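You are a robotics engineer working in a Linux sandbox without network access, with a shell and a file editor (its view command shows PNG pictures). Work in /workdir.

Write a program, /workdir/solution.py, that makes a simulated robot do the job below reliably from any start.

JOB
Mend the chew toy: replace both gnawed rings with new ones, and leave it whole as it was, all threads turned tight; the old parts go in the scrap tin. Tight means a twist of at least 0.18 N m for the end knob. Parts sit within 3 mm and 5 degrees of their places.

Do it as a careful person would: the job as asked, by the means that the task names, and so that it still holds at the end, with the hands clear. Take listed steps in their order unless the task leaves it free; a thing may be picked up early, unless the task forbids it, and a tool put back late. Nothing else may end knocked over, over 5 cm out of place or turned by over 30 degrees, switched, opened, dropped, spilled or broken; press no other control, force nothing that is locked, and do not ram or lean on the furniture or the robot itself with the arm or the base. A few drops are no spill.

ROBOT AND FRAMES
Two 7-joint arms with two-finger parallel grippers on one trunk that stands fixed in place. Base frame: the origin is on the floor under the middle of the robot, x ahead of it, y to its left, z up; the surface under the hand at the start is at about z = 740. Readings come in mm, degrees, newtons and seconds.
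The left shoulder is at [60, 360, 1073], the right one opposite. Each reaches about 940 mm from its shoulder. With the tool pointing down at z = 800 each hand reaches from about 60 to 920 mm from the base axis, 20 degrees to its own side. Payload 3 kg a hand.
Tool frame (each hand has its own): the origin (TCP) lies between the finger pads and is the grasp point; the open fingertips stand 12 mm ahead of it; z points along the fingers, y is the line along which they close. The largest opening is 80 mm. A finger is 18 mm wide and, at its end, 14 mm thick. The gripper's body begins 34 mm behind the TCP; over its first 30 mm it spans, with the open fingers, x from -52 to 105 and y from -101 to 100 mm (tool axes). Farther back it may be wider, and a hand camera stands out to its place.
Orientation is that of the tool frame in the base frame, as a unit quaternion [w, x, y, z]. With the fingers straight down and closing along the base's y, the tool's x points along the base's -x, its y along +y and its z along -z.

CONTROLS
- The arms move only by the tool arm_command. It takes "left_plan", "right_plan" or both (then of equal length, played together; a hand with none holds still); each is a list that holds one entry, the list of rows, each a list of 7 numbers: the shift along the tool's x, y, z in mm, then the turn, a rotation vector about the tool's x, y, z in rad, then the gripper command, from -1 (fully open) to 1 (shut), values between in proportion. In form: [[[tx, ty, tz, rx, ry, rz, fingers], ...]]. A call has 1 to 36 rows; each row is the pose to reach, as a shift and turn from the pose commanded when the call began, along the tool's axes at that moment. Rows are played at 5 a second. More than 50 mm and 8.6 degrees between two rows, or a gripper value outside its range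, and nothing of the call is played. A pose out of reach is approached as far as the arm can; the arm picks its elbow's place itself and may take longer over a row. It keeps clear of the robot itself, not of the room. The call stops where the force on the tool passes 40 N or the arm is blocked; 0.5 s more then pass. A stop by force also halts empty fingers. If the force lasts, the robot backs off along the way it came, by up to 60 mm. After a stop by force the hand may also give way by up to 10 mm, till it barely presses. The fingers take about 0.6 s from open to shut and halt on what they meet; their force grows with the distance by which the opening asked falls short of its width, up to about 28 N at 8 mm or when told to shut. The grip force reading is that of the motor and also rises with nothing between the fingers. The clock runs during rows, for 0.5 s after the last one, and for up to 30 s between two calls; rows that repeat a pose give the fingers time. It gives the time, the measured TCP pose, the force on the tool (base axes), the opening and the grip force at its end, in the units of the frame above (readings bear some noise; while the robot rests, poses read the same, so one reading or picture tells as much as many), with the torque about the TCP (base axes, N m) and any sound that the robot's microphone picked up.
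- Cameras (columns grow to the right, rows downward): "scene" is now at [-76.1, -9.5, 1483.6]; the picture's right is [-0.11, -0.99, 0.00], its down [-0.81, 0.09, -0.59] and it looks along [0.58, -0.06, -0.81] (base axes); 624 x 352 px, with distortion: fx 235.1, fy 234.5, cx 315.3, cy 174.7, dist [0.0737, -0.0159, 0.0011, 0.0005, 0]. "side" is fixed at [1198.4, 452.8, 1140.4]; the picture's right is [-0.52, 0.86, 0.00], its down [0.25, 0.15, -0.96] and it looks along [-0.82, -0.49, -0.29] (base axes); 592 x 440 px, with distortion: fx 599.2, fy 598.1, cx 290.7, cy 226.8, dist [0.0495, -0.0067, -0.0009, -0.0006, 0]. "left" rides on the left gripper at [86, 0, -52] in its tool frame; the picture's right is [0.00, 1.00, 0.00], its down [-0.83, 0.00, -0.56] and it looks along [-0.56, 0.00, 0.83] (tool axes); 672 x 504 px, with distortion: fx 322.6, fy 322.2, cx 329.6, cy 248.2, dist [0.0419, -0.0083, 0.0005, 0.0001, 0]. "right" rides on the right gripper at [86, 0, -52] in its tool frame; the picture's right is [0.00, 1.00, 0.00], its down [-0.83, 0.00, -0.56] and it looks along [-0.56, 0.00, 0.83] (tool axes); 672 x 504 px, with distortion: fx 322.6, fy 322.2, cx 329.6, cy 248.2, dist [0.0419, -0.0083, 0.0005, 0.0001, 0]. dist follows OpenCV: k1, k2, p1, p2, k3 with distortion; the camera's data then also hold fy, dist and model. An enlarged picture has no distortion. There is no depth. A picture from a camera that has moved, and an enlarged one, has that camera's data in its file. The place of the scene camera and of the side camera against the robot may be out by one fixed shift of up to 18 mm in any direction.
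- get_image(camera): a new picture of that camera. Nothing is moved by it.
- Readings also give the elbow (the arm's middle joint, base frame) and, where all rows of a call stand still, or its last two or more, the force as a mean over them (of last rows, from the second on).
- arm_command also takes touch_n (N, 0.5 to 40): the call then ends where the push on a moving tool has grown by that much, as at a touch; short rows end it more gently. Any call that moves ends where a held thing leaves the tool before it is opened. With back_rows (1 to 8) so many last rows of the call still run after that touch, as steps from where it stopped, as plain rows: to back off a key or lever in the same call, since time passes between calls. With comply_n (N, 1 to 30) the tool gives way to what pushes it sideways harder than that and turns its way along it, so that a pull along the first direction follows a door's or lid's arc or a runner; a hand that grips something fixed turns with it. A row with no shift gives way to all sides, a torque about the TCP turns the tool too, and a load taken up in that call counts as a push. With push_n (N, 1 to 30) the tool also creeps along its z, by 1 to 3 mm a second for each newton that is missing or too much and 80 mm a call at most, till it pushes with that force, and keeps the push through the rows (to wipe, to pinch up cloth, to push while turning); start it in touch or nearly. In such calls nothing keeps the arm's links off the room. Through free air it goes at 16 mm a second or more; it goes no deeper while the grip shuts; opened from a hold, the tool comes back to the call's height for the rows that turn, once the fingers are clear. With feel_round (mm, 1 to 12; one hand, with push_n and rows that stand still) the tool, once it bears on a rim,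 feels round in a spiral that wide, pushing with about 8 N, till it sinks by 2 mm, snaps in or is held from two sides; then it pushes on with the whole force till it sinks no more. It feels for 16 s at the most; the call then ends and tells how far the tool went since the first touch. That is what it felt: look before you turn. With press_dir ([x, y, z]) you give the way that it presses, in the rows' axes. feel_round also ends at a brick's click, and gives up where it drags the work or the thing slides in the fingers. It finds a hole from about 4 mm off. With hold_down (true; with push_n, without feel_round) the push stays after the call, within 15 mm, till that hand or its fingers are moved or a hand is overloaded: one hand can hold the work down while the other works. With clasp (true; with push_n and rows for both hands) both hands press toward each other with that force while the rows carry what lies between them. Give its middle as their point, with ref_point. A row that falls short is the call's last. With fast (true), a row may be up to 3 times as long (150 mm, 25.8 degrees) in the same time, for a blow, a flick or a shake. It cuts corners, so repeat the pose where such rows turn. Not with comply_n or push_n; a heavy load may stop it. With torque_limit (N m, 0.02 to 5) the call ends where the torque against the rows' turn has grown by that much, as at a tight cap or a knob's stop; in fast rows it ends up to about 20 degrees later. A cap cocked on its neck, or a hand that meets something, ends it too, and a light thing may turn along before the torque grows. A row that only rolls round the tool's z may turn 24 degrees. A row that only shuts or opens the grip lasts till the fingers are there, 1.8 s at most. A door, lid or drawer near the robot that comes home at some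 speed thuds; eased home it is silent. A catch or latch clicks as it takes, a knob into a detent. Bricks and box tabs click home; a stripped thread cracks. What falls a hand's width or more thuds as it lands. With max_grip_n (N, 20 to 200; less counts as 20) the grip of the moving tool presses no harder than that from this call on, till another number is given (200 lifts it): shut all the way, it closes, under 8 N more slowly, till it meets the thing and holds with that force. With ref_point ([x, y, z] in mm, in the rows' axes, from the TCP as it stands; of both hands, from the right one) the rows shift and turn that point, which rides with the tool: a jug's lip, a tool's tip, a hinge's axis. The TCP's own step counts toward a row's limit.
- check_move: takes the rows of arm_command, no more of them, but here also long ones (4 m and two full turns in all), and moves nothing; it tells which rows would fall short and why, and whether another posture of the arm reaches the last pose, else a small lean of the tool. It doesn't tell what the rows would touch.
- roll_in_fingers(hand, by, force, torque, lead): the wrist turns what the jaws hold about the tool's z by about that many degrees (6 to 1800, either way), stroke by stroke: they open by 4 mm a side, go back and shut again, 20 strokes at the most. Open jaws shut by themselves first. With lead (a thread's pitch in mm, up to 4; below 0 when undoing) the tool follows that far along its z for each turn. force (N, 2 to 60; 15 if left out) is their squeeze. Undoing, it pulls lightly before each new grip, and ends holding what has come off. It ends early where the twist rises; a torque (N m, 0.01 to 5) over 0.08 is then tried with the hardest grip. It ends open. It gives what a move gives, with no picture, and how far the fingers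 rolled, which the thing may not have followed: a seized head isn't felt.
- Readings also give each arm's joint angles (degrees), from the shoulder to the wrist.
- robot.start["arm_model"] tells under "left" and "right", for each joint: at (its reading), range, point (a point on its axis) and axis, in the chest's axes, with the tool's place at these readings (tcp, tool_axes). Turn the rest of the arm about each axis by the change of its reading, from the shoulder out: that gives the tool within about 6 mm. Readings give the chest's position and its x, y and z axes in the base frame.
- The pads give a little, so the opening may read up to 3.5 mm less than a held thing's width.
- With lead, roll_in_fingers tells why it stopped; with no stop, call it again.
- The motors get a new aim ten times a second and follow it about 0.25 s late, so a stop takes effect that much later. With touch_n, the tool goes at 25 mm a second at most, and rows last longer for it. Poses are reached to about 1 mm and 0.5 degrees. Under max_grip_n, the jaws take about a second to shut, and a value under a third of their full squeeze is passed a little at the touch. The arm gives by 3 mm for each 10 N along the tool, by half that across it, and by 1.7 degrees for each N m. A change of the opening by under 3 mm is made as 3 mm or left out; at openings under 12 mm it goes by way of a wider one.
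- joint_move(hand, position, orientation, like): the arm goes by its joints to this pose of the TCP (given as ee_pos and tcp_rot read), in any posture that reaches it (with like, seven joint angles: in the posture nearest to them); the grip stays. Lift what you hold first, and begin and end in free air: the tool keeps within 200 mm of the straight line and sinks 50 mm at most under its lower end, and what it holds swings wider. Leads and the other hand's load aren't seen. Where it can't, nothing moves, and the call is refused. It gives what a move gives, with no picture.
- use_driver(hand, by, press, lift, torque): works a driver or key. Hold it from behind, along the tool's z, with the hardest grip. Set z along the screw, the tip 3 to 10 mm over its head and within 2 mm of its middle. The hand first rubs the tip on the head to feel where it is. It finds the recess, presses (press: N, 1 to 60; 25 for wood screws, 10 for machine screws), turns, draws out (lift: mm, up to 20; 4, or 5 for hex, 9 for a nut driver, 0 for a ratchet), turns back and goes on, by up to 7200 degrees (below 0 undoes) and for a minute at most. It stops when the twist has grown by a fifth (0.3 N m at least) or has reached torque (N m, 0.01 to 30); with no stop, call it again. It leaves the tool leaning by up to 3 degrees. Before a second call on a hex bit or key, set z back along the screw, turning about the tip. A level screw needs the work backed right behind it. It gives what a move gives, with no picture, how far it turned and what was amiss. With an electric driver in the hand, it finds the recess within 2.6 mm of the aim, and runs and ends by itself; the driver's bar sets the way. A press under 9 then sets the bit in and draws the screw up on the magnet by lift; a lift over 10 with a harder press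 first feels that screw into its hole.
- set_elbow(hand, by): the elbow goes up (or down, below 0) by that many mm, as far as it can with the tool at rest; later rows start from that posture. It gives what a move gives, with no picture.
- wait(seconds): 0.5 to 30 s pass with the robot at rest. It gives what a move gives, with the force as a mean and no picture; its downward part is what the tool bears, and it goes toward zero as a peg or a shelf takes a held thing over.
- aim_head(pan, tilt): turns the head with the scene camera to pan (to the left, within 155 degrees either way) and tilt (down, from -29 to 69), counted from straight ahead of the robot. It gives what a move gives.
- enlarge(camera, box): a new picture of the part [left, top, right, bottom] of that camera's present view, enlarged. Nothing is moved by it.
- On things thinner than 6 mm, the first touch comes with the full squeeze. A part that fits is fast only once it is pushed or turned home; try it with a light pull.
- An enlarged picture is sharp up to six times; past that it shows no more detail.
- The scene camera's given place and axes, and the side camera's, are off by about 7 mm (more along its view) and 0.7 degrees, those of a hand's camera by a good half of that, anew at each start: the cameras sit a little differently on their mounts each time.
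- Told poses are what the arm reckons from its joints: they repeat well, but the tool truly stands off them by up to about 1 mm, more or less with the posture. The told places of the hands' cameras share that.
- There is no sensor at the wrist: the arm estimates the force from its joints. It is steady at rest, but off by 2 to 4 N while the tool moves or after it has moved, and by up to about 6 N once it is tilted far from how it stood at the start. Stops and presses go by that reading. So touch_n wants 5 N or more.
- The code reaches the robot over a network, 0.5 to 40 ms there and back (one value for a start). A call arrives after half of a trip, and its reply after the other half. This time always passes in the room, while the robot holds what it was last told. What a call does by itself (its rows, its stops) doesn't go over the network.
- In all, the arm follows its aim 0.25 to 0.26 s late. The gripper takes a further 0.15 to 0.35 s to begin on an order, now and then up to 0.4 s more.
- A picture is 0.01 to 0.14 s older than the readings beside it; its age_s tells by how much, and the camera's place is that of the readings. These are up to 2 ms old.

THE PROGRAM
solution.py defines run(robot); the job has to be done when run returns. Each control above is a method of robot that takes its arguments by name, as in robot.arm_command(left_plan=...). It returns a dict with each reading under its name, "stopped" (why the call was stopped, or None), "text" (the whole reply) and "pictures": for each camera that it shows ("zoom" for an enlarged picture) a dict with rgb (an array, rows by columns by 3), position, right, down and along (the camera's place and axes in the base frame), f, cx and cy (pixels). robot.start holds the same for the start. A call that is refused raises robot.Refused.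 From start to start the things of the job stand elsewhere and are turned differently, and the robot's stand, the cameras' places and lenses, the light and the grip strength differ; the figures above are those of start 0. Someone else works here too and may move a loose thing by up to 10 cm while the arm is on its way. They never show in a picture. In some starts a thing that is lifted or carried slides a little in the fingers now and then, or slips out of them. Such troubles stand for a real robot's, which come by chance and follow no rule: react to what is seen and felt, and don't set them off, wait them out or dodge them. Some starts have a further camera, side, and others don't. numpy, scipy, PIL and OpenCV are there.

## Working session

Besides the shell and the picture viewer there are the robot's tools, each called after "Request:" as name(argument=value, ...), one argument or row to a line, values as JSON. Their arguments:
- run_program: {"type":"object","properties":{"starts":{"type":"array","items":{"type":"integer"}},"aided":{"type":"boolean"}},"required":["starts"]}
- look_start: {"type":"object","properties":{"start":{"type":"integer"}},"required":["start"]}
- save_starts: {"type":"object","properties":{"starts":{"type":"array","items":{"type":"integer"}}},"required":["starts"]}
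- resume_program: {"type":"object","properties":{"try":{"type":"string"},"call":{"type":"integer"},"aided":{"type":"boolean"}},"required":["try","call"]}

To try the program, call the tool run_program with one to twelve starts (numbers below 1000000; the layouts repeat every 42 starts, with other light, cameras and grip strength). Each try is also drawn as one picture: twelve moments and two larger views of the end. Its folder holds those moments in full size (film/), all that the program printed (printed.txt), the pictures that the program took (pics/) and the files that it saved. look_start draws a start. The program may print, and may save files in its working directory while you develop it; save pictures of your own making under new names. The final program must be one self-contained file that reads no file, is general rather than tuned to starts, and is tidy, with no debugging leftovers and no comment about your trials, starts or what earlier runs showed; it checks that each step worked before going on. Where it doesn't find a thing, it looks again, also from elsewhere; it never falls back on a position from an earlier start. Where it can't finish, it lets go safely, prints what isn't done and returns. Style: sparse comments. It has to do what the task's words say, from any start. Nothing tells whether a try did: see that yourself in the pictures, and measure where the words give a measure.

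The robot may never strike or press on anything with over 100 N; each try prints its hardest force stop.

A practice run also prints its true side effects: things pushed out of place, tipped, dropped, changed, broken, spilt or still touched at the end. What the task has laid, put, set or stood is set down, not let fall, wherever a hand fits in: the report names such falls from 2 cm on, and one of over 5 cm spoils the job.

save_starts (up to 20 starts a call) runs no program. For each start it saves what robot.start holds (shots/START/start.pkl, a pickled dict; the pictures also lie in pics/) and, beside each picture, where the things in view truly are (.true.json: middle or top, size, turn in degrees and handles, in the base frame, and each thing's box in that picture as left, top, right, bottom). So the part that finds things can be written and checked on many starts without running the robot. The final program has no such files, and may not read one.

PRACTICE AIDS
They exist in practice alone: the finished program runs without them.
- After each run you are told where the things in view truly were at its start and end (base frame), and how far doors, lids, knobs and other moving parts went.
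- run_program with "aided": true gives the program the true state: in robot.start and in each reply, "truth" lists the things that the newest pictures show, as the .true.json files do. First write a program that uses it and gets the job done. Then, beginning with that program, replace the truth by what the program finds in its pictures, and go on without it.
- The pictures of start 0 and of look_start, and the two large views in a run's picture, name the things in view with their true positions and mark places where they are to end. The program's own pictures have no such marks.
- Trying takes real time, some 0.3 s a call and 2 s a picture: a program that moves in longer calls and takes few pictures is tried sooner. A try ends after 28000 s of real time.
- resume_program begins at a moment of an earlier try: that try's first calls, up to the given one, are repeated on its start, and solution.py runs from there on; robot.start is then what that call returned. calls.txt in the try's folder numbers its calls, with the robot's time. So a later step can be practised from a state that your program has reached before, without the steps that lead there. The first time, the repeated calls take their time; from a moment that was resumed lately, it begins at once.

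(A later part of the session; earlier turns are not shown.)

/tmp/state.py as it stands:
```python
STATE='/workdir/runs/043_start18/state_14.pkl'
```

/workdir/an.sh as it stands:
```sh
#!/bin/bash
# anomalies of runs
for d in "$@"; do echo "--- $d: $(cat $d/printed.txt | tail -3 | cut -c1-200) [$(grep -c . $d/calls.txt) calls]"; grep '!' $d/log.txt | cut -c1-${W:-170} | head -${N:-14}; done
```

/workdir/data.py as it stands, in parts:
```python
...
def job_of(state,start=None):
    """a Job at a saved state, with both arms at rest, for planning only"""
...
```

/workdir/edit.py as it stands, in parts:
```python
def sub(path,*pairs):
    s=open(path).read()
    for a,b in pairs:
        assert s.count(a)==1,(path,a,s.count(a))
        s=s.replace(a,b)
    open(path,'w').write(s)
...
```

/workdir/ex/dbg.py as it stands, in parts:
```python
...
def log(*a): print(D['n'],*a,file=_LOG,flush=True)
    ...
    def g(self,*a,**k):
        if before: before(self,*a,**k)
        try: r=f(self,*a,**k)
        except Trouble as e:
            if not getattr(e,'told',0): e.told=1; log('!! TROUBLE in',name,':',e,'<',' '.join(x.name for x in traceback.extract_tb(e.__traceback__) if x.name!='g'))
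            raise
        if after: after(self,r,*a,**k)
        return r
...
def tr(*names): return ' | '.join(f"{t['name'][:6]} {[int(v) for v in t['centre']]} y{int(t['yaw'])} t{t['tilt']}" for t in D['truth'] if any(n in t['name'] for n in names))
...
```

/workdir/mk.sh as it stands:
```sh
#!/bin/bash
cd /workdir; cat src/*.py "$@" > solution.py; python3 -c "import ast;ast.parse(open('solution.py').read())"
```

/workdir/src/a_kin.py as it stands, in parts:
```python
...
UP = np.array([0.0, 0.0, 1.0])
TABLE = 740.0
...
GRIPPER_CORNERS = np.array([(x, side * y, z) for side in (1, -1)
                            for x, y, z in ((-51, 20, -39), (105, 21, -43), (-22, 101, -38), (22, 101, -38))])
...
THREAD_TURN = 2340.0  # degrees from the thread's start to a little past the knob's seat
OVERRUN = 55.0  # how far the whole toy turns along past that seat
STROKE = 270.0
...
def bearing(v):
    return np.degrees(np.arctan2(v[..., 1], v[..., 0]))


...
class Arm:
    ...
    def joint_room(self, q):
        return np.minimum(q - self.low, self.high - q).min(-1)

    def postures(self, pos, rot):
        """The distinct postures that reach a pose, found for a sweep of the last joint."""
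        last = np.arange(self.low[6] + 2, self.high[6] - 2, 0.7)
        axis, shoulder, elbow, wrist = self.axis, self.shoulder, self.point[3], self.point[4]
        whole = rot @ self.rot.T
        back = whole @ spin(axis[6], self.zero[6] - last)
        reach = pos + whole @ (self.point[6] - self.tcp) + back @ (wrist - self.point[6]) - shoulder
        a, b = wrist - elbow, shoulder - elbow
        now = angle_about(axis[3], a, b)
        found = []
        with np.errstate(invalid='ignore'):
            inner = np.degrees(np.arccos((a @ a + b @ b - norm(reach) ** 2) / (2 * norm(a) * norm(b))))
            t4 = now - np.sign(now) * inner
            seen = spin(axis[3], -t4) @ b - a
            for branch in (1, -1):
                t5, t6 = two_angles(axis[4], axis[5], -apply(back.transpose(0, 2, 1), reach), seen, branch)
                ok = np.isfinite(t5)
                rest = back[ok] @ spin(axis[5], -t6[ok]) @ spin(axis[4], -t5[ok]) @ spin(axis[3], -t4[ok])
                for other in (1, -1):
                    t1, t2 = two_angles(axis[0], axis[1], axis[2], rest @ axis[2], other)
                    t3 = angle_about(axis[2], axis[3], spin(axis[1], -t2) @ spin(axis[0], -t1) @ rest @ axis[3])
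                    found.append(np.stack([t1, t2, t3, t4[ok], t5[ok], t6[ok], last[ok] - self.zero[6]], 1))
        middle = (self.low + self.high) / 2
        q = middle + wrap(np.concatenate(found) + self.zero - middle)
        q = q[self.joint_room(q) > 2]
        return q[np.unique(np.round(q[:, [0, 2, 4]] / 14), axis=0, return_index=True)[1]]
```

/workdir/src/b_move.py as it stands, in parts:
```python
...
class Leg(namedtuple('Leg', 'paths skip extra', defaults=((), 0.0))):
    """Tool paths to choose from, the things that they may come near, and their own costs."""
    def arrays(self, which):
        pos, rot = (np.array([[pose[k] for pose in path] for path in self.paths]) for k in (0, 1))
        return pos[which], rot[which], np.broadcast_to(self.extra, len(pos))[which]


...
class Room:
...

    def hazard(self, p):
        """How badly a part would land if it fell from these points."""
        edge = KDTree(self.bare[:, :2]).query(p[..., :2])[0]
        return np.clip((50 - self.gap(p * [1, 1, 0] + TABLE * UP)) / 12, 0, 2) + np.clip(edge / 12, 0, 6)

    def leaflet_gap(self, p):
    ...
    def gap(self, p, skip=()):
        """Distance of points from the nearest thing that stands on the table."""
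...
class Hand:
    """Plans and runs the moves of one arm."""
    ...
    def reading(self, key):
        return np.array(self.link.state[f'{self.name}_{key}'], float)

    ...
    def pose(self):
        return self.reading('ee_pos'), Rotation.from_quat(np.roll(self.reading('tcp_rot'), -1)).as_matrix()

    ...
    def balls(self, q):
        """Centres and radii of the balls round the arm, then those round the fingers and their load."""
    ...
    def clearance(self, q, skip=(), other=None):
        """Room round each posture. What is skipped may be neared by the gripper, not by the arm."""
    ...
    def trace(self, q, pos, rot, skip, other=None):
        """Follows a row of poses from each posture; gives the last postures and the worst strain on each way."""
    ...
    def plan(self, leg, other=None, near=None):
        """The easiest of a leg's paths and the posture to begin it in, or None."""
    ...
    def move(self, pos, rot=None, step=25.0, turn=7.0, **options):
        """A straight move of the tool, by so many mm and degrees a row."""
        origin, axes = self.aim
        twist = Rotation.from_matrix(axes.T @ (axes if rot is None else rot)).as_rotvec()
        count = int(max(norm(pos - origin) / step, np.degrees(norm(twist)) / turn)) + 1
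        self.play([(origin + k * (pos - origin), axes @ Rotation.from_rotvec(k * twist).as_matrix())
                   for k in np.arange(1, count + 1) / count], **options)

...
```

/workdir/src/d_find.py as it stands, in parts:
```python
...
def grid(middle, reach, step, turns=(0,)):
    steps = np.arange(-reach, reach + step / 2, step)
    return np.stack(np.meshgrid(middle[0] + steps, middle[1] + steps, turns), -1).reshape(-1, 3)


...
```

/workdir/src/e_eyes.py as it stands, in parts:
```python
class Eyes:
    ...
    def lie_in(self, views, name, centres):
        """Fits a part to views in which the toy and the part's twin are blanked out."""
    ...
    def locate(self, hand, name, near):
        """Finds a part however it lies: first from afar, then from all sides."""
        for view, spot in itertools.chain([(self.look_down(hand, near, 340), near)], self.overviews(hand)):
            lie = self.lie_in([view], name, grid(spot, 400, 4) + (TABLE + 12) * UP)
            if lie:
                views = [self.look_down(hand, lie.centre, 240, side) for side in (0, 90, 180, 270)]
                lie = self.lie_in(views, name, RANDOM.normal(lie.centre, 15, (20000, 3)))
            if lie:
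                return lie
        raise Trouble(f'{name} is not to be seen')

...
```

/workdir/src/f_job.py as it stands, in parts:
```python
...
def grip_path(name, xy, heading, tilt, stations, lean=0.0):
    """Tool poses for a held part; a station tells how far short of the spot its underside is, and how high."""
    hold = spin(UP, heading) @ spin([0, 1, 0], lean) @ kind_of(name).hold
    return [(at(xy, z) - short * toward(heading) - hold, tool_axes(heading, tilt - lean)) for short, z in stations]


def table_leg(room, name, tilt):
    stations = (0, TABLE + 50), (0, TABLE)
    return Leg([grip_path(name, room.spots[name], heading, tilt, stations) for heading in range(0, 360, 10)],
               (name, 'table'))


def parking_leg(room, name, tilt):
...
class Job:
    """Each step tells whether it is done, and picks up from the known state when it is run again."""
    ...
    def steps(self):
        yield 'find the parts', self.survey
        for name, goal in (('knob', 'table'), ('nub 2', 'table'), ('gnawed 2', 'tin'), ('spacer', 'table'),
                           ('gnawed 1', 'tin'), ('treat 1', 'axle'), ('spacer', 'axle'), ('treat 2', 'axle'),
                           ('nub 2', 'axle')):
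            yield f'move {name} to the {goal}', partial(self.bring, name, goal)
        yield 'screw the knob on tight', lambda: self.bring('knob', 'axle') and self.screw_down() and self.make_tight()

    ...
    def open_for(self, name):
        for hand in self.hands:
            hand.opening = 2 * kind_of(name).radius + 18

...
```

```bash
cd /workdir && cat edit.py && python3 - <<'E'
from edit import *
sub('src/e_eyes.py',("""            lie = self.lie_in([view], name, grid(spot, 400, 4) + (TABLE + 12) * UP)
""","""            centres = grid(spot, 400, 4) + (TABLE + 12) * UP
            lie = self.lie_in([view], name, centres[self.room.outside(centres) < margin])
"""),('''        """Finds a part however it lies: first from afar, then from all sides."""
''','''        """Finds a part however it lies: first from afar, then from all sides."""
        margin = 30 if name.startswith('gnawed') else 120  # the floor has the colour of a gnawed ring
'''))
sub('src/b_move.py',('''    def hazard(self, p):
        """How badly a part would land if it fell from these points."""
        edge = KDTree(self.bare[:, :2]).query(p[..., :2])[0]
        return np.clip((50 - self.gap(p * [1, 1, 0] + TABLE * UP)) / 12, 0, 2) + np.clip(edge / 12, 0, 6)
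''','''    def outside(self, p):
        """How far points lie outside the safe middle of the table."""
        return KDTree(self.bare[:, :2]).query(p[..., :2])[0]

    def hazard(self, p):
        """How badly a part would land if it fell from these points."""
        return np.clip((50 - self.gap(p * [1, 1, 0] + TABLE * UP)) / 12, 0, 2) + np.clip(self.outside(p) / 12, 0, 6)
'''))
E
./mk.sh ex/dbg.py
```

```text
def sub(path,*pairs):
    s=open(path).read()
    for a,b in pairs:
        assert s.count(a)==1,(path,a,s.count(a))
        s=s.replace(a,b)
    open(path,'w').write(s)
def cut(path,a,b,new):
    s=open(path).read(); i=s.index(a); j=s.index(b,i) if b else len(s)
    open(path,'w').write(s[:i]+new+s[j:])
```

Request:
run_program(
  starts=[2,36,19,0,1,17,18,20],
  aided=true,
)

```text
start 2: the program ran to its end; ended at 638 s after 444 calls; force stops 0; side effects: none; picture: runs/046_start2/film.png
truly, at the start (base frame, mm): chew toy axle middle [666.0, -34.0, 797.0], turned -173.0 degrees; nub ring middle [666.0, -34.0, 777.0], turned -173.0 degrees; new treat ring middle [694.0, 110.0, 747.0], turned 116.0 degrees; spacer ring middle [666.0, -34.0, 805.0], turned -173.0 degrees; new treat ring middle [884.0, -85.0, 747.0], turned -1.0 degrees; nub ring middle [666.0, -34.0, 833.0], turned -173.0 degrees; end knob middle [666.0, -34.0, 855.0], turned -173.0 degrees; gnawed ring middle [666.0, -34.0, 791.0], turned -173.0 degrees; gnawed ring middle [666.0, -34.0, 819.0], turned -173.0 degrees; scrap top [416.0, 79.0, 744.0], turned 165.0 degrees; leaflet middle [483.0, -229.0, 873.0], turned 169.0 degrees; scrap tin middle [416.0, 79.0, 751.0], turned 165.0 degrees; folded teal t-shirt middle [824.0, -428.0, 771.0], turned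 -13.0 degrees
truly, at the end (base frame, mm): chew toy axle middle [670.0, -33.0, 797.0], turned -151.0 degrees; nub ring middle [670.0, -32.0, 777.0], turned -150.0 degrees; new treat ring middle [669.0, -32.0, 791.0], turned 117.0 degrees; spacer ring middle [669.0, -32.0, 805.0], turned -146.0 degrees; new treat ring middle [669.0, -32.0, 819.0], turned 94.0 degrees; nub ring middle [669.0, -32.0, 833.0], turned 177.0 degrees; end knob middle [670.0, -33.0, 855.0], turned 38.0 degrees; gnawed ring middle [424.0, 107.0, 751.0], turned 175.0 degrees; gnawed ring middle [410.0, 51.0, 751.0], turned 174.0 degrees; scrap top [416.0, 79.0, 744.0], turned 165.0 degrees; leaflet middle [482.0, -230.0, 873.0], turned 169.0 degrees
The chew toy is mended.

start 36: the program ran to its end; ended at 647 s after 461 calls; force stops 0; side effects: none; picture: runs/046_start36/film.png
truly, at the start (base frame, mm): chew toy axle middle [637.0, 145.0, 797.0], turned -88.0 degrees; nub ring middle [637.0, 145.0, 777.0], turned -88.0 degrees; new treat ring middle [682.0, 39.0, 747.0], turned -172.0 degrees; spacer ring middle [637.0, 145.0, 805.0], turned -88.0 degrees; new treat ring middle [746.0, 86.0, 747.0], turned -137.0 degrees; nub ring middle [637.0, 145.0, 833.0], turned -88.0 degrees; end knob middle [637.0, 145.0, 855.0], turned -88.0 degrees; gnawed ring middle [637.0, 145.0, 791.0], turned -88.0 degrees; gnawed ring middle [637.0, 145.0, 819.0], turned -88.0 degrees; scrap top [389.0, 103.0, 744.0], turned -171.0 degrees; leaflet middle [572.0, -143.0, 873.0], turned -175.0 degrees; scrap tin middle [389.0, 103.0, 751.0], turned -171.0 degrees
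truly, at the end (base frame, mm): chew toy axle middle [642.0, 143.0, 797.0], turned -77.0 degrees; nub ring middle [642.0, 144.0, 777.0], turned -76.0 degrees; new treat ring middle [641.0, 144.0, 791.0], turned -144.0 degrees; spacer ring middle [641.0, 144.0, 805.0], turned -111.0 degrees; new treat ring middle [641.0, 144.0, 819.0], turned -139.0 degrees; nub ring middle [641.0, 143.0, 833.0], turned -69.0 degrees; end knob middle [642.0, 143.0, 855.0], turned 125.0 degrees; gnawed ring middle [385.0, 132.0, 751.0], turned -15.0 degrees; gnawed ring middle [394.0, 75.0, 751.0], turned -105.0 degrees; scrap top [389.0, 103.0, 744.0], turned -171.0 degrees
The chew toy is mended.

start 19: the program ran to its end; ended at 650 s after 461 calls; force stops 0; side effects: none; picture: runs/046_start19/film.png
truly, at the start (base frame, mm): chew toy axle middle [769.0, 138.0, 797.0], turned -143.0 degrees; nub ring middle [769.0, 138.0, 777.0], turned -143.0 degrees; new treat ring middle [841.0, 205.0, 747.0], turned 134.0 degrees; spacer ring middle [769.0, 138.0, 805.0], turned -143.0 degrees; new treat ring middle [535.0, -90.0, 747.0], turned 6.0 degrees; nub ring middle [769.0, 138.0, 833.0], turned -143.0 degrees; end knob middle [769.0, 138.0, 855.0], turned -143.0 degrees; gnawed ring middle [769.0, 138.0, 791.0], turned -143.0 degrees; gnawed ring middle [769.0, 138.0, 819.0], turned -143.0 degrees; scrap top [646.0, 67.0, 744.0], turned -152.0 degrees; leaflet middle [725.0, -306.0, 873.0], turned -150.0 degrees; scrap tin middle [646.0, 67.0, 751.0], turned -152.0 degrees
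truly, at the end (base frame, mm): chew toy axle middle [768.0, 135.0, 797.0], turned -113.0 degrees; nub ring middle [768.0, 134.0, 777.0], turned -113.0 degrees; new treat ring middle [768.0, 135.0, 791.0], turned 107.0 degrees; spacer ring middle [768.0, 134.0, 805.0], turned -53.0 degrees; new treat ring middle [768.0, 134.0, 819.0], turned 1.0 degrees; nub ring middle [768.0, 134.0, 833.0], turned 164.0 degrees; end knob middle [768.0, 135.0, 855.0], turned -39.0 degrees; gnawed ring middle [660.0, 41.0, 751.0], turned -120.0 degrees; gnawed ring middle [632.0, 94.0, 751.0], turned -135.0 degrees; scrap top [646.0, 67.0, 744.0], turned -152.0 degrees
The chew toy is mended.

start 0: the program ran to its end; ended at 634 s after 451 calls; force stops 0; side effects: none; picture: runs/046_start0/film.png
truly, at the start (base frame, mm): chew toy axle middle [664.0, 107.0, 797.0], turned -165.0 degrees; nub ring middle [664.0, 107.0, 777.0], turned -165.0 degrees; new treat ring middle [554.0, -93.0, 747.0], turned -56.0 degrees; spacer ring middle [664.0, 107.0, 805.0], turned -165.0 degrees; new treat ring middle [761.0, 0.0, 747.0], turned -151.0 degrees; nub ring middle [664.0, 107.0, 833.0], turned -165.0 degrees; end knob middle [664.0, 107.0, 855.0], turned -165.0 degrees; gnawed ring middle [664.0, 107.0, 791.0], turned -165.0 degrees; gnawed ring middle [664.0, 107.0, 819.0], turned -165.0 degrees; scrap top [374.0, 48.0, 744.0], turned 177.0 degrees; leaflet middle [524.0, -276.0, 873.0], turned -178.0 degrees; folded teal t-shirt middle [879.0, -362.0, 771.0], turned -1.0 degrees; folded teal t-shirt middle [876.0, -364.0, 750.0], turned -4.0 degrees; scrap tin middle [374.0, 48.0, 751.0], turned 177.0 degrees
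truly, at the end (base frame, mm): chew toy axle middle [666.0, 105.0, 797.0], turned -129.0 degrees; nub ring middle [666.0, 106.0, 777.0], turned -129.0 degrees; new treat ring middle [666.0, 105.0, 819.0], turned 14.0 degrees; spacer ring middle [666.0, 105.0, 805.0], turned 171.0 degrees; new treat ring middle [666.0, 105.0, 791.0], turned -91.0 degrees; nub ring middle [666.0, 105.0, 833.0], turned -113.0 degrees; end knob middle [666.0, 105.0, 855.0], turned -9.0 degrees; gnawed ring middle [375.0, 78.0, 751.0], turned -80.0 degrees; gnawed ring middle [373.0, 19.0, 751.0], turned 157.0 degrees; scrap top [374.0, 46.0, 744.0], turned 177.0 degrees; leaflet middle [524.0, -276.0, 873.0], turned -178.0 degrees
The chew toy is mended.

start 1: the program ran to its end; ended at 645 s after 457 calls; force stops 0; side effects: none; picture: runs/046_start1/film.png
truly, at the start (base frame, mm): chew toy axle middle [657.0, 1.0, 797.0], turned 154.0 degrees; nub ring middle [657.0, 1.0, 777.0], turned 154.0 degrees; new treat ring middle [468.0, 21.0, 747.0], turned 82.0 degrees; spacer ring middle [657.0, 1.0, 805.0], turned 154.0 degrees; new treat ring middle [734.0, -103.0, 747.0], turned -156.0 degrees; nub ring middle [657.0, 1.0, 833.0], turned 154.0 degrees; end knob middle [657.0, 1.0, 855.0], turned 154.0 degrees; gnawed ring middle [657.0, 1.0, 791.0], turned 154.0 degrees; gnawed ring middle [657.0, 1.0, 819.0], turned 154.0 degrees; scrap top [565.0, -129.0, 744.0], turned 110.0 degrees; leaflet middle [486.0, -345.0, 873.0], turned 178.0 degrees; scrap tin middle [565.0, -129.0, 751.0], turned 110.0 degrees
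truly, at the end (base frame, mm): chew toy axle middle [656.0, -2.0, 797.0], turned 166.0 degrees; nub ring middle [655.0, -2.0, 777.0], turned 166.0 degrees; new treat ring middle [656.0, -2.0, 819.0], turned 140.0 degrees; spacer ring middle [656.0, -2.0, 805.0], turned -154.0 degrees; new treat ring middle [656.0, -1.0, 791.0], turned -158.0 degrees; nub ring middle [656.0, -2.0, 833.0], turned -176.0 degrees; end knob middle [656.0, -2.0, 855.0], turned -6.0 degrees; gnawed ring middle [539.0, -139.0, 751.0], turned 136.0 degrees; gnawed ring middle [592.0, -120.0, 751.0], turned 137.0 degrees; scrap top [565.0, -129.0, 744.0], turned 110.0 degrees; leaflet middle [486.0, -345.0, 873.0], turned 178.0 degrees
The chew toy is mended.

start 17: the program ran to its end; ended at 640 s after 468 calls; force stops 0; side effects: none; picture: runs/046_start17/film.png
truly, at the start (base frame, mm): chew toy axle middle [712.0, 35.0, 797.0], turned -120.0 degrees; nub ring middle [712.0, 35.0, 777.0], turned -120.0 degrees; new treat ring middle [663.0, 108.0, 747.0], turned -95.0 degrees; spacer ring middle [712.0, 35.0, 805.0], turned -120.0 degrees; new treat ring middle [795.0, 101.0, 747.0], turned 17.0 degrees; nub ring middle [712.0, 35.0, 833.0], turned -120.0 degrees; end knob middle [712.0, 35.0, 855.0], turned -120.0 degrees; gnawed ring middle [712.0, 35.0, 791.0], turned -120.0 degrees; gnawed ring middle [712.0, 35.0, 819.0], turned -120.0 degrees; scrap top [406.0, -35.0, 744.0], turned -148.0 degrees; leaflet middle [696.0, -196.0, 873.0], turned -145.0 degrees; scrap tin middle [406.0, -35.0, 751.0], turned -148.0 degrees
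truly, at the end (base frame, mm): chew toy axle middle [716.0, 38.0, 797.0], turned -102.0 degrees; nub ring middle [716.0, 38.0, 777.0], turned -102.0 degrees; new treat ring middle [716.0, 38.0, 791.0], turned -66.0 degrees; spacer ring middle [716.0, 38.0, 805.0], turned -106.0 degrees; new treat ring middle [716.0, 38.0, 819.0], turned -14.0 degrees; nub ring middle [716.0, 38.0, 833.0], turned -114.0 degrees; end knob middle [716.0, 38.0, 855.0], turned 57.0 degrees; gnawed ring middle [422.0, -59.0, 751.0], turned -79.0 degrees; gnawed ring middle [389.0, -10.0, 751.0], turned -13.0 degrees; scrap top [406.0, -35.0, 744.0], turned -148.0 degrees
The chew toy is mended.

start 18: the program ran to its end; ended at 644 s after 461 calls; force stops 0; side effects: none; picture: runs/046_start18/film.png
truly, at the start (base frame, mm): chew toy axle middle [601.0, 19.0, 797.0], turned 120.0 degrees; nub ring middle [601.0, 19.0, 777.0], turned 120.0 degrees; new treat ring middle [912.0, 194.0, 747.0], turned 108.0 degrees; spacer ring middle [601.0, 19.0, 805.0], turned 120.0 degrees; new treat ring middle [659.0, 131.0, 747.0], turned -44.0 degrees; nub ring middle [601.0, 19.0, 833.0], turned 120.0 degrees; end knob middle [601.0, 19.0, 855.0], turned 120.0 degrees; gnawed ring middle [601.0, 19.0, 791.0], turned 120.0 degrees; gnawed ring middle [601.0, 19.0, 819.0], turned 120.0 degrees; scrap top [416.0, 105.0, 744.0], turned -176.0 degrees; leaflet middle [599.0, -148.0, 873.0], turned -179.0 degrees; scrap tin middle [416.0, 105.0, 751.0], turned -176.0 degrees
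truly, at the end (base frame, mm): chew toy axle middle [607.0, 17.0, 797.0], turned 139.0 degrees; nub ring middle [607.0, 16.0, 777.0], turned 139.0 degrees; new treat ring middle [606.0, 16.0, 819.0], turned 16.0 degrees; spacer ring middle [606.0, 17.0, 805.0], turned 139.0 degrees; new treat ring middle [607.0, 17.0, 791.0], turned -96.0 degrees; nub ring middle [607.0, 17.0, 833.0], turned 128.0 degrees; end knob middle [607.0, 17.0, 855.0], turned -120.0 degrees; gnawed ring middle [414.0, 134.0, 751.0], turned 115.0 degrees; gnawed ring middle [418.0, 76.0, 751.0], turned 114.0 degrees; scrap top [416.0, 105.0, 744.0], turned -176.0 degrees
The chew toy is mended.

start 20: the program ran to its end; ended at 610 s after 415 calls; force stops 0; side effects: none; picture: runs/046_start20/film.png
truly, at the start (base frame, mm): chew toy axle middle [573.0, -268.0, 797.0], turned 169.0 degrees; nub ring middle [573.0, -268.0, 777.0], turned 169.0 degrees; new treat ring middle [705.0, -273.0, 747.0], turned 139.0 degrees; spacer ring middle [573.0, -268.0, 805.0], turned 169.0 degrees; new treat ring middle [582.0, -157.0, 747.0], turned 96.0 degrees; nub ring middle [573.0, -268.0, 833.0], turned 169.0 degrees; end knob middle [573.0, -268.0, 855.0], turned 169.0 degrees; gnawed ring middle [573.0, -268.0, 791.0], turned 169.0 degrees; gnawed ring middle [573.0, -268.0, 819.0], turned 169.0 degrees; scrap top [417.0, -148.0, 744.0], turned 170.0 degrees; leaflet middle [504.0, -479.0, 873.0], turned 166.0 degrees; scrap tin middle [417.0, -148.0, 751.0], turned 170.0 degrees
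truly, at the end (base frame, mm): chew toy axle middle [577.0, -270.0, 797.0], turned -167.0 degrees; nub ring middle [576.0, -271.0, 777.0], turned -167.0 degrees; new treat ring middle [576.0, -271.0, 819.0], turned 98.0 degrees; spacer ring middle [577.0, -271.0, 805.0], turned -177.0 degrees; new treat ring middle [577.0, -271.0, 791.0], turned 65.0 degrees; nub ring middle [577.0, -270.0, 833.0], turned -94.0 degrees; end knob middle [577.0, -270.0, 855.0], turned -168.0 degrees; gnawed ring middle [423.0, -119.0, 751.0], turned -156.0 degrees; gnawed ring middle [413.0, -177.0, 751.0], turned 166.0 degrees; scrap top [417.0, -148.0, 744.0], turned 170.0 degrees; leaflet middle [504.0, -479.0, 873.0], turned 166.0 degrees
The chew toy is mended.
```

```bash
cd /workdir && ./an.sh runs/046*; ls runs/046_start0; cat runs/046_start0/calls.txt | tail -3
```

```text
--- runs/046_start0: The chew toy is mended. [451 calls]
196 !  moved scrap tin [374.0, 48.0, 751.0] [374.0, 46.0, 751.0] arm_command ['bring', 'scrap', 'release', 'grip']
--- runs/046_start1: The chew toy is mended. [457 calls]
--- runs/046_start17: The chew toy is mended. [468 calls]
10 !  posture off by 12 [  0.7   2.6  23.8 107.2  23.8  74.2  77.2] [12.8, 2.6, 11.5, 106.9, 24.1, 74.7, 77.0]
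188 !  # arm_command | stopped in row 11 (left hand): the held thing left the tool; the commanded pose is now the measured one | []
188 !  slack 48.5 0.6
189 !! TROUBLE in check_load : the part left the fingers < check_load
--- runs/046_start18: The chew toy is mended. [461 calls]
159 !  slide gnawed 2 arm_command [ 2.9 -0.4 -9.6  0. ] [ 0.1 -0.  -9.8 12. ]
--- runs/046_start19: The chew toy is mended. [461 calls]
218 !  # arm_command | stopped in row 6 (left hand): the held thing left the tool; the commanded pose is now the measured one | []
218 !  slack 39.1 0.1
219 !! TROUBLE in check_load : the part left the fingers < check_load
--- runs/046_start2: The chew toy is mended. [444 calls]
179 !  slide spacer arm_command [ 3.   0.3 -9.3  0. ] [  3.5   0.4 -11.2   4. ]
246 !  near leaflet right 3.4 ball 7 link 2
246 !  # arm_command | None | ['the right forearm leant on something, up to 31 N']
247 !  near leaflet right 3.1 ball 7 link 2
247 !  # arm_command | None | ['the right forearm leant on something, up to 32 N']
248 !  near leaflet right 2.1 ball 7 link 2
248 !  # arm_command | None | ['the right forearm leant on something, up to 37 N']
249 !  near leaflet right 2.1 ball 7 link 2
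249 !  # arm_command | None | ['the right forearm leant on something, up to 37 N']
250 !  moved leaflet [483.0, -229.0, 873.0] [482.0, -230.0, 873.0] arm_command ['bring', 'take', 'pick_up', 'move']
250 !  # arm_command | None | ['the right forearm leant on something, up to 36 N']
--- runs/046_start20: The chew toy is mended. [415 calls]
--- runs/046_start36: The chew toy is mended. [461 calls]
bare.npy
calls.txt
film
film.png
log.txt
looks.json
pics
printed.txt
solution.py
state_0.pkl
state_127.pkl
state_13.pkl
state_145.pkl
state_163.pkl
state_180.pkl
state_198.pkl
state_219.pkl
state_241.pkl
state_261.pkl
state_282.pkl
state_449.pkl
449 629.5 s get_image
450 632.0 s joint_move
451 634.2 s joint_move
```

View /workdir/runs/046_start0/film.png

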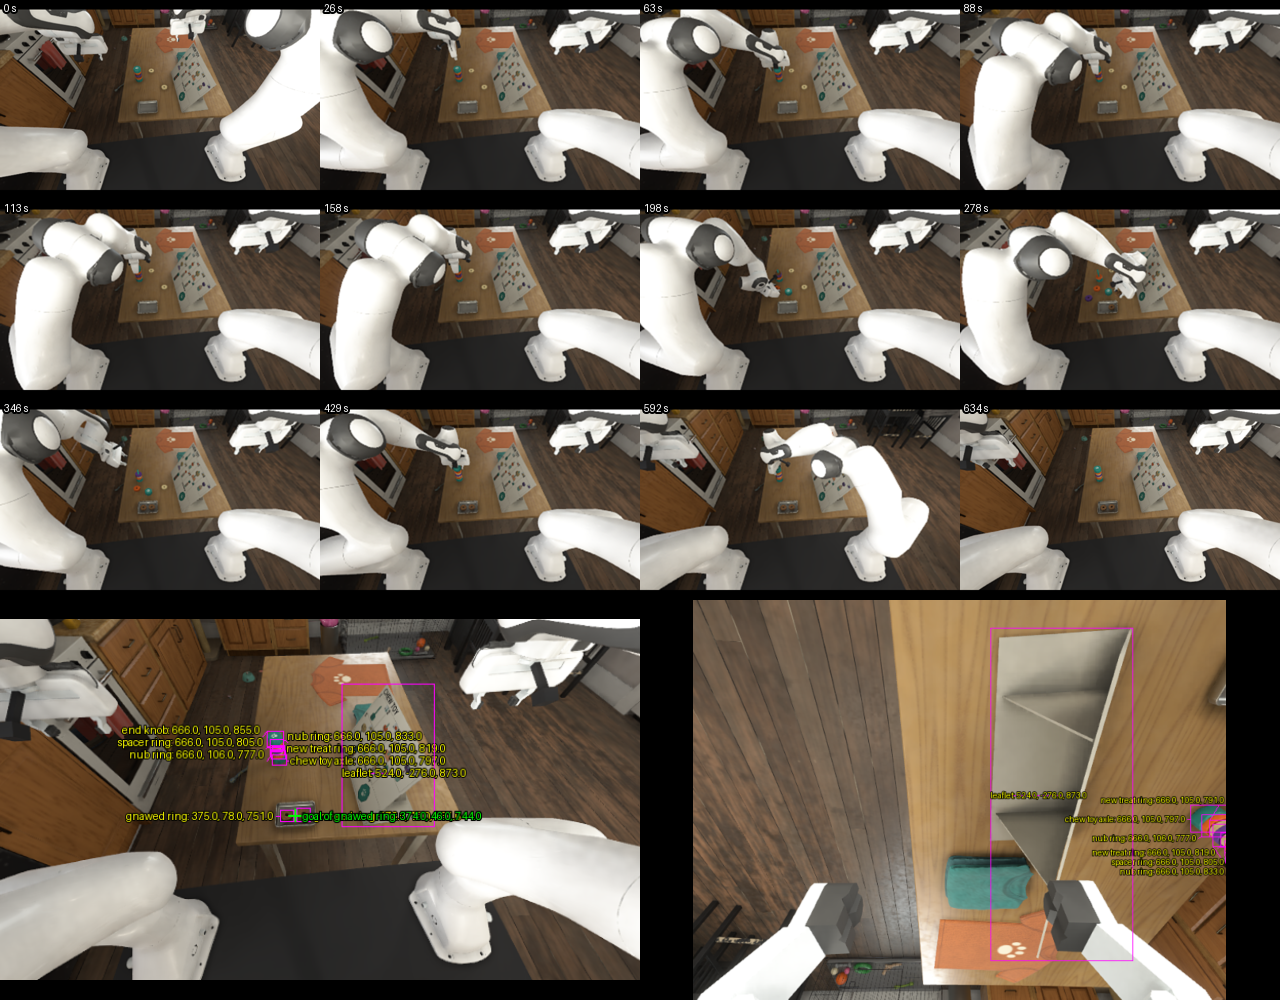

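```bash
cd /workdir && awk '$1>=228 && $1<=275' runs/046_start2/log.txt | cut -c1-220; grep -E "adjusted|leaflet" runs/046_start2/log.txt | head -5; ls runs/046_start2/*.pkl
```

```text
228       carried [ 19.9  50.  835.   12. ] hazard 5.7 strain [0.3] off 0 [ 1.5 41.6 21.4 95.4 47.  49.1 63.9]
229    note toy True 1.00 [668.4 -33.3   0. ] chew t [668, -33, 797] y-150 t0
229       at left [679.6  32.6 884. ] heading -100 clear [123.9]
230    held [0.1 0.3 0. ] 0.85 [679.1  29.6 867.8] spacer [679, 30, 875] y-145 t0
234       lowered True [ -0.7   0.2 -59.4] [-0.2 -0.1 -0.1]
238    tops spacer True 1.00 chew t [668, -33, 797] y-150 t0 spacer [668, -33, 805] y-145 t0
238 == bring treat 2 axle t 334.6
244    note treat 2 True 1.00 [883.7 -85.3   0. ] new tr [669, -33, 791] y117 t0 | new tr [884, -85, 747] y-1 t0
244       at right [881.3 -84.2 806.2] heading 30 clear [34.8]
246 !  near leaflet right 3.4 ball 7 link 2
246 !  # arm_command | None | ['the right forearm leant on something, up to 31 N']
247 !  near leaflet right 3.1 ball 7 link 2
247 !  # arm_command | None | ['the right forearm leant on something, up to 32 N']
248 !  near leaflet right 2.1 ball 7 link 2
248 !  # arm_command | None | ['the right forearm leant on something, up to 37 N']
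249 !  near leaflet right 2.1 ball 7 link 2
249 !  # arm_command | None | ['the right forearm leant on something, up to 37 N']
249       grip right treat 2 41.4 12.2
250 !  moved leaflet [483.0, -229.0, 873.0] [482.0, -230.0, 873.0] arm_command ['bring', 'take', 'pick_up', 'move']
250 !  # arm_command | None | ['the right forearm leant on something, up to 36 N']
251       carried [ 99.7   0.  900.   15. ] hazard 4.6 strain [2.4] off 2 [ 31.6  63.8 -37.9  59.   70.8 102.2  44.2]
252    note toy True 1.00 [668.6 -33.8   0. ] chew t [668, -33, 797] y-150 t0
252       at right [711.5 -85.1 884.2] heading 129 clear [61.3]
253    held [-0.3 -0.1  0. ] 0.81 [709.6 -82.8 868. ] new tr [669, -33, 791] y117 t0 | new tr [709, -83, 873] y95 t0
257       lowered True [  0.8   0.6 -45.2] [ 0.2 -0.1  0.6]
261    tops treat 2 True 1.00 chew t [669, -33, 797] y-150 t0 new tr [669, -33, 791] y117 t0 | new tr [669, -33, 819] y95 t0
261 == bring nub 2 axle t 375.5
269    note nub 2 True 1.00 0.41 [775.9  -4.9   0. ] nub ri [670, -33, 777] y-150 t0 | nub ri [776, -4, 747] y-141 t0
269       at left [775.6  -1.9 806.1] heading -90 clear [26.7]
272       grip left nub 2 50.1 13.4
274       carried [-40.1 -50.  835.    9. ] hazard 3.3 strain [1.] off 0 [10.  63.8 13.5 51.7 31.6 86.5 60. ]
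275    note toy True 1.00 [668.7 -33.3   0. ] chew t [669, -33, 797] y-150 t0
275       at left [712.   17.7 884.5] heading -130 clear [125.5]
8    leaflet 0.98 [ 503.7 -136.   -11.9]
11    adjusted [ 504.4 -138.2  -11.4] 0.47 [array([ 501.4, -134.3,  -11. ])]
16    adjusted [ 504.4 -138.2  -11.4] 0.47 [array([ 501.4, -134.3,  -11. ])]
246 !  near leaflet right 3.4 ball 7 link 2
247 !  near leaflet right 3.1 ball 7 link 2
runs/046_start2/state_0.pkl
runs/046_start2/state_134.pkl
runs/046_start2/state_151.pkl
runs/046_start2/state_16.pkl
runs/046_start2/state_168.pkl
runs/046_start2/state_186.pkl
runs/046_start2/state_201.pkl
runs/046_start2/state_220.pkl
runs/046_start2/state_238.pkl
runs/046_start2/state_261.pkl
runs/046_start2/state_283.pkl
runs/046_start2/state_442.pkl
```

```bash
cd /workdir && cat > t_l2.py <<'E'
exec(open('data.py').read())
s=job_of('runs/046_start2/state_238.pkl'); room=s.room; name='treat 2'
s.open_for(name)
for h in s.hands:
    for tilt in (0,12,24,36,48,52,56,60,66,72):
        leg=table_leg(room,name,tilt)
        p=h.plan(leg,h.other.rest)
        if p:
            pos,rot,_=Leg([p.path]).arrays([0]); q,w=h.trace(p.posture[None],pos,rot,leg.skip)
            print(h.name,tilt,round(p.cost,1),'heading',round(bearing(p.path[0][1][:,0])),q[0].round(),'clear',h.clearance(q,leg.skip),'room',h.arm.joint_room(q), 'corner z',(p.path[1][0]+GRIPPER_CORNERS@p.path[1][1].T)[:,2].min()-TABLE)
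        else: print(h.name,tilt,None)
print(s.hands[1].arm.low,s.hands[1].arm.high)
E
python3 t_l2.py
```

```text
left 0 None
left 12 None
left 24 None
left 36 None
left 48 None
left 52 None
left 56 None
left 60 None
left 66 None
left 72 None
right 0 None
right 12 None
right 24 None
right 36 None
right 48 45.0 heading 30 [ 41.  89. -46.  47. 108.  24. 112.] clear [-0.04] room [7.] corner z 4.3957075486483745
right 52 43.4 heading -10 [  36.   84.  -36.   52.  -24.   10. -103.] clear [-1.52] room [15.14] corner z 0.022249103757872035
right 56 45.1 heading 40 [ 41.  89. -49.  50. 131.  34.  87.] clear [-0.78] room [10.38] corner z -4.272392964947926
right 60 51.4 heading 30 [ 39.  88. -41.  45. 136.  20.  82.] clear [-3.36] room [10.86] corner z -8.46729559300627
right 66 None
right 72 None
[-164.  -99. -164.    6. -164.  -33. -209.] [164.  99. 164. 174. 164. 179. 119.]
```

```bash
cd /workdir && cat > t_l2.py <<'E'
src=open('data.py').read()
exec(src)
import inspect
code=open('src/a_kin.py').read().replace("/ 14), axis=0","/ 1), axis=0")
exec(code)
s=job_of('runs/046_start2/state_238.pkl'); room=s.room; name='treat 2'
room.leaflet=np.array([501.4,-134.3,-11])
s.open_for(name); h=s.hands[1]
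for ahead in (0,5):
  for tilt in (44,48,52):
    out=[]
    for heading in range(-60,90,5):
        pos,rot=grip_path(name,room.spots[name],heading,tilt,[(ahead,TABLE)])[0]
        q=h.arm.postures(pos,rot)
        if not len(q): continue
        (b,rad),_=h.balls(q); g=room.leaflet_gap(b)-rad
        k=g.min(1).argmax(); out.append((round(g[k].min(),1),heading,g[k].argmin(),q[k].round(),h.clearance(q[k][None],(name,'table'))))
    for o in sorted(out,key=lambda o:-o[0])[:3]: print(ahead,tilt,*o)
E
python3 t_l2.py
```

```text
0 44 7.9 -5 7 [  40.   87.  -39.   52.   23.   13. -148.] [-46.82]
0 44 7.2 -10 7 [  40.   87.  -41.   50.   17.   17. -137.] [-44.46]
0 44 7.0 0 7 [  40.   87.  -38.   51.   35.   11. -164.] [-52.]
0 48 8.8 -10 7 [  41.   87.  -43.   52.   11.   12. -129.] [-48.1]
0 48 8.1 -5 7 [  41.   87.  -40.   53.   17.    8. -141.] [-51.5]
0 48 7.1 -15 7 [  41.   88.  -44.   50.    6.   17. -120.] [-50.]
0 52 9.0 -10 7 [  42.   88.  -45.   54.    3.    9. -120.] [-29.65]
0 52 8.5 -15 7 [  42.   89.  -46.   51.   -2.   14. -111.] [-33.63]
0 52 6.9 -5 7 [  41.   88.  -43.   55.    9.    4. -131.] [-31.35]
5 44 16.1 -5 7 [  41.   86.  -39.   54.   25.   12. -150.] [-43.76]
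5 44 15.7 -10 7 [  42.   86.  -41.   53.   18.   15. -138.] [-42.42]
5 44 15.0 0 6 [  41.   86.  -38.   54.   36.   10. -165.] [-47.49]
5 48 16.7 -10 7 [  43.   87.  -43.   55.   12.   11. -130.] [-46.44]
5 48 15.8 -5 7 [  42.   86.  -40.   56.   18.    7. -142.] [-49.14]
5 48 15.4 -15 7 [  43.   87.  -44.   53.    6.   16. -120.] [-47.54]
5 52 16.6 -10 7 [  44.   87.  -45.   56.    3.    8. -120.] [-27.84]
5 52 16.4 -15 7 [  44.   88.  -46.   54.   -2.   13. -110.] [-31.01]
5 52 14.5 -5 7 [  42.   87.  -43.   57.    9.    3. -131.] [-29.01]
```

```bash
cd /workdir && ls runs/046_start2/film runs/046_start2/pics | head -70; cat res.sh ex/res.py
```

```text
runs/046_start2/film:
00_0s.png
01_24s.png
02_58s.png
03_82s.png
04_117s.png
05_148s.png
06_213s.png
07_268s.png
08_371s.png
09_460s.png
10_603s.png
11_638s.png

runs/046_start2/pics:
000_left.json
000_left.png
000_right.json
000_right.png
000_scene.json
000_scene.png
000_side.json
000_side.png
001_left.json
001_left.png
002_right.json
002_right.png
004_right.json
004_right.png
009_left.json
009_left.png
013_left.json
013_left.png
019_left.json
019_left.png
022_left.json
022_left.png
147_left.json
147_left.png
149_left.json
149_left.png
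153_left.json
153_left.png
158_left.json
158_left.png
160_left.json
160_left.png
165_left.json
165_left.png
173_left.json
173_left.png
180_left.json
180_left.png
182_left.json
182_left.png
192_left.json
192_left.png
199_left.json
199_left.png
204_left.json
204_left.png
212_left.json
212_left.png
219_left.json
219_left.png
221_left.json
221_left.png
229_left.json
229_left.png
236_left.json
#!/bin/bash
# res.sh runs/NNN/state_K.pkl [extras]
cd /workdir; echo "STATE='/workdir/$1'" > /tmp/state.py; shift; ./mk.sh ex/dbg.py /tmp/state.py ex/res.py "$@"

def TWEAK(s): pass
def _resumed(s,robot):
    import pickle
    step,room,lenses,name,hands=pickle.load(open(STATE,'rb'))
    s.link,s.room=Link(robot),Room(); vars(s.room).update(room); s.hands=[]
    for h,a in hands:
        H=Hand.__new__(Hand); H.arm=Arm.__new__(Arm); vars(H).update(h,link=s.link,room=s.room); vars(H.arm).update(a); s.hands.append(H)
    s.hands[0].other,s.hands[1].other=s.hands[::-1]; s.hand=s.hands[HANDS.index(name)]
    s.eyes=Eyes(s.link,s.room); s.eyes.lenses=lenses
    D.update(job=s,hands=s.hands,step=step,n=int(STATE.split('_')[-1][:-4]))
    for H in s.hands: H.aim=H.pose; H.opening=H.opening if H.part else H.width
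    TWEAK(s)
    all_steps=list(Job.steps(s)); s.steps=lambda:all_steps[step:]
Job.__init__=_resumed
```

```bash
cd /workdir && python3 - <<'E'
from edit import *
sub('src/f_job.py',('''def table_leg(room, name, tilt):
    stations = (0, TABLE + 50), (0, TABLE)
    return Leg([grip_path(name, room.spots[name], heading, tilt, stations) for heading in range(0, 360, 10)],
               (name, 'table'))
''','''def table_leg(room, name, tilt):
    """Where room is scarce, the part may be taken nearer to the fingertips."""
    grips = np.array(list(itertools.product(range(0, 360, 10), (0, 5))))
    return Leg([grip_path(name, room.spots[name], heading, tilt, [(short, TABLE + 50), (short, TABLE)])
                for heading, short in grips], (name, 'table'), 2.0 * grips[:, 1])
'''))
sub('src/a_kin.py',('OVERRUN = 55.0','OVERRUN = 35.0'))
E
./res.sh runs/046_start2/state_238.pkl; cat >> solution.py <<'E'
def TWEAK(s):
    st=list(Job.steps(s)); Job.steps=lambda s:st[:9]
E
```

```text
(no output)
```

Request:
resume_program(
  try="046_start2",
  call=238,
  aided=true,
)

```text
start 2: the program ran to its end; ended at 431 s after 52 calls; force stops 0; side effects: none; picture: runs/047_start2/film.png
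truly, at the start (base frame, mm): chew toy axle middle [666.0, -34.0, 797.0], turned -173.0 degrees; nub ring middle [666.0, -34.0, 777.0], turned -173.0 degrees; new treat ring middle [694.0, 110.0, 747.0], turned 116.0 degrees; spacer ring middle [666.0, -34.0, 805.0], turned -173.0 degrees; new treat ring middle [884.0, -85.0, 747.0], turned -1.0 degrees; nub ring middle [666.0, -34.0, 833.0], turned -173.0 degrees; end knob middle [666.0, -34.0, 855.0], turned -173.0 degrees; gnawed ring middle [666.0, -34.0, 791.0], turned -173.0 degrees; gnawed ring middle [666.0, -34.0, 819.0], turned -173.0 degrees; scrap top [416.0, 79.0, 744.0], turned 165.0 degrees; leaflet middle [483.0, -229.0, 873.0], turned 169.0 degrees; scrap tin middle [416.0, 79.0, 751.0], turned 165.0 degrees; folded teal t-shirt middle [824.0, -428.0, 771.0], turned -13.0 degrees
truly, at the end (base frame, mm): chew toy axle middle [669.0, -34.0, 797.0], turned -151.0 degrees; nub ring middle [670.0, -34.0, 777.0], turned -150.0 degrees; new treat ring middle [669.0, -34.0, 791.0], turned 116.0 degrees; spacer ring middle [669.0, -34.0, 805.0], turned -145.0 degrees; new treat ring middle [669.0, -34.0, 819.0], turned 124.0 degrees; nub ring middle [776.0, -4.0, 747.0], turned -141.0 degrees; end knob middle [596.0, 53.0, 755.0], turned 108.0 degrees; gnawed ring middle [424.0, 107.0, 751.0], turned 175.0 degrees; gnawed ring middle [410.0, 51.0, 751.0], turned 174.0 degrees; scrap top [416.0, 79.0, 744.0], turned 165.0 degrees; leaflet middle [483.0, -229.0, 873.0], turned 169.0 degrees
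The chew toy is mended.
```

```bash
cd /workdir && cat runs/047*/log.txt | cut -c1-200
```

```text
238 == bring treat 2 axle t 0
245    note treat 2 True 1.00 [883.5 -85.4   0. ] new tr [669, -33, 791] y117 t0 | new tr [884, -85, 747] y-1 t0
245       at right [875.8 -87.8 806.3] heading 30 clear [38.]
247 !  near leaflet right 9.6 ball 7 link 2
247 !  # arm_command | None | ['the right forearm leant on something, up to 5 N']
248 !  near leaflet right 9.6 ball 7 link 2
248       grip right treat 2 41.2 13.2
250       carried [ 79.9   0.  900.   16. ] hazard 6.5 strain [2.5] off 0 [ 38.8  49.5 -37.1  86.5  75.2  85.   47.2]
251    note toy True 1.00 [668.5 -33.7   0. ] chew t [668, -33, 797] y-150 t0
251       at right [691.8 -97.  884.5] heading 110 clear [50.5]
252    held [-2.1  5.2  0. ] 0.83 [690.8 -94.2 868.3] new tr [669, -33, 791] y117 t0 | new tr [689, -89, 874] y74 t1
255 !  # arm_command | stopped in row 10 (right hand): the force on the tool changed by as much as was asked; the commanded pose now lies on the row's line, as far along as the tool got | []
255       lowered False [  0.   -0.2 -34.6] [0. 0. 0.]
258       carried [ 39.9 -50.  900.   25. ] hazard 29.0 strain [8.3] off 5 [ 42.3  78.1 -21.5  37.2  62.2  96.   52.2]
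258       at right [575.  165.6 806.7] heading 150 clear [33.9]
259    vacant True [525.7 195.1]
265    note treat 2 True 1.00 [519.1 197.    0. ] new tr [669, -33, 791] y116 t0 | new tr [519, 197, 747] y114 t0
265 == bring treat 2 axle t 389.0
271    note treat 2 True 1.00 0.00 [518.9 196.8   0. ] new tr [669, -33, 791] y116 t0 | new tr [519, 197, 747] y114 t0
271       at left [521.2 198.9 806. ] heading -130 clear [96.8]
275       grip left treat 2 41.4 13.0
277       carried [ 10.3  50.  790.   23. ] hazard 7.8 strain [0.3] off 0 [ 5.4 53.8 17.6 71.9 34.8 71.5 61.5]
278    note toy True 1.00 [668.6 -33.7   0. ] chew t [669, -34, 797] y-151 t0
278       at left [702.   23.6 883. ] heading -120 clear [127.9]
279    held [-0.3  0.6  0. ] 0.77 [700.5  21.  866.8] new tr [669, -33, 791] y116 t0 | new tr [700, 22, 875] y125 t0
284       lowered True [  0.5   0.3 -46. ] [ 0.4 -0.  -0.5]
288    tops treat 2 True 1.00 chew t [669, -34, 797] y-151 t0 new tr [669, -34, 791] y116 t0 | new tr [669, -34, 819] y124 t0
288 == withdraw t 426.4 [701.5  24.7 883.5] 55.2
```

```bash
cd /workdir && cat runs/047*/calls.txt | sed -n '1,3p;245,260p'; cat > ex/tmp.py <<'E'

def TWEAK(s):
    st=list(Job.steps(s)); Job.steps=lambda s:st[:9]
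def _lower(s,depth,step):
    log('F0',s.reading('contact_force'))
    for k in range(12):
        s.move(s.aim[0]-depth/12*UP,step=5)
        log('F',s.pose[0],s.reading('contact_force'),s.reading('ft_torque').tolist(),s.width,s.reading('gripper_force'),tr('axle','treat'),s.joints)
    return True
Hand.lower=_lower
E
./res.sh runs/046_start2/state_238.pkl ex/tmp.py
```

```text
1 0.1 s get_image
2 0.3 s get_image
3 2.6 s joint_move
245 354.3 s get_image
246 356.6 s arm_command
247 359.3 s arm_command
248 361.4 s arm_command
249 363.1 s arm_command
250 367.5 s arm_command
251 367.6 s get_image
252 367.7 s get_image
253 368.9 s arm_command
254 369.8 s arm_command
255 372.3 s arm_command
256 374.4 s arm_command
257 375.6 s arm_command
258 382.6 s arm_command
259 382.7 s get_image
260 383.9 s arm_command
```

Request:
resume_program(
  try="046_start2",
  call=238,
  aided=true,
)

```text
start 2: the program ran to its end; ended at 392 s after 39 calls; force stops 0; side effects: none; picture: runs/048_start2/film.png
truly, at the start (base frame, mm): chew toy axle middle [666.0, -34.0, 797.0], turned -173.0 degrees; nub ring middle [666.0, -34.0, 777.0], turned -173.0 degrees; new treat ring middle [694.0, 110.0, 747.0], turned 116.0 degrees; spacer ring middle [666.0, -34.0, 805.0], turned -173.0 degrees; new treat ring middle [884.0, -85.0, 747.0], turned -1.0 degrees; nub ring middle [666.0, -34.0, 833.0], turned -173.0 degrees; end knob middle [666.0, -34.0, 855.0], turned -173.0 degrees; gnawed ring middle [666.0, -34.0, 791.0], turned -173.0 degrees; gnawed ring middle [666.0, -34.0, 819.0], turned -173.0 degrees; scrap top [416.0, 79.0, 744.0], turned 165.0 degrees; leaflet middle [483.0, -229.0, 873.0], turned 169.0 degrees; scrap tin middle [416.0, 79.0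, 751.0], turned 165.0 degrees; folded teal t-shirt middle [824.0, -428.0, 771.0], turned -13.0 degrees
truly, at the end (base frame, mm): chew toy axle middle [669.0, -33.0, 797.0], turned -150.0 degrees; nub ring middle [669.0, -32.0, 777.0], turned -150.0 degrees; new treat ring middle [669.0, -32.0, 791.0], turned 117.0 degrees; spacer ring middle [668.0, -33.0, 805.0], turned -145.0 degrees; new treat ring middle [669.0, -33.0, 819.0], turned 79.0 degrees; nub ring middle [776.0, -4.0, 747.0], turned -141.0 degrees; end knob middle [596.0, 53.0, 755.0], turned 108.0 degrees; gnawed ring middle [424.0, 107.0, 751.0], turned 175.0 degrees; gnawed ring middle [410.0, 51.0, 751.0], turned 174.0 degrees; scrap top [416.0, 79.0, 744.0], turned 165.0 degrees; leaflet middle [483.0, -229.0, 873.0], turned 169.0 degrees
The chew toy is mended.
```

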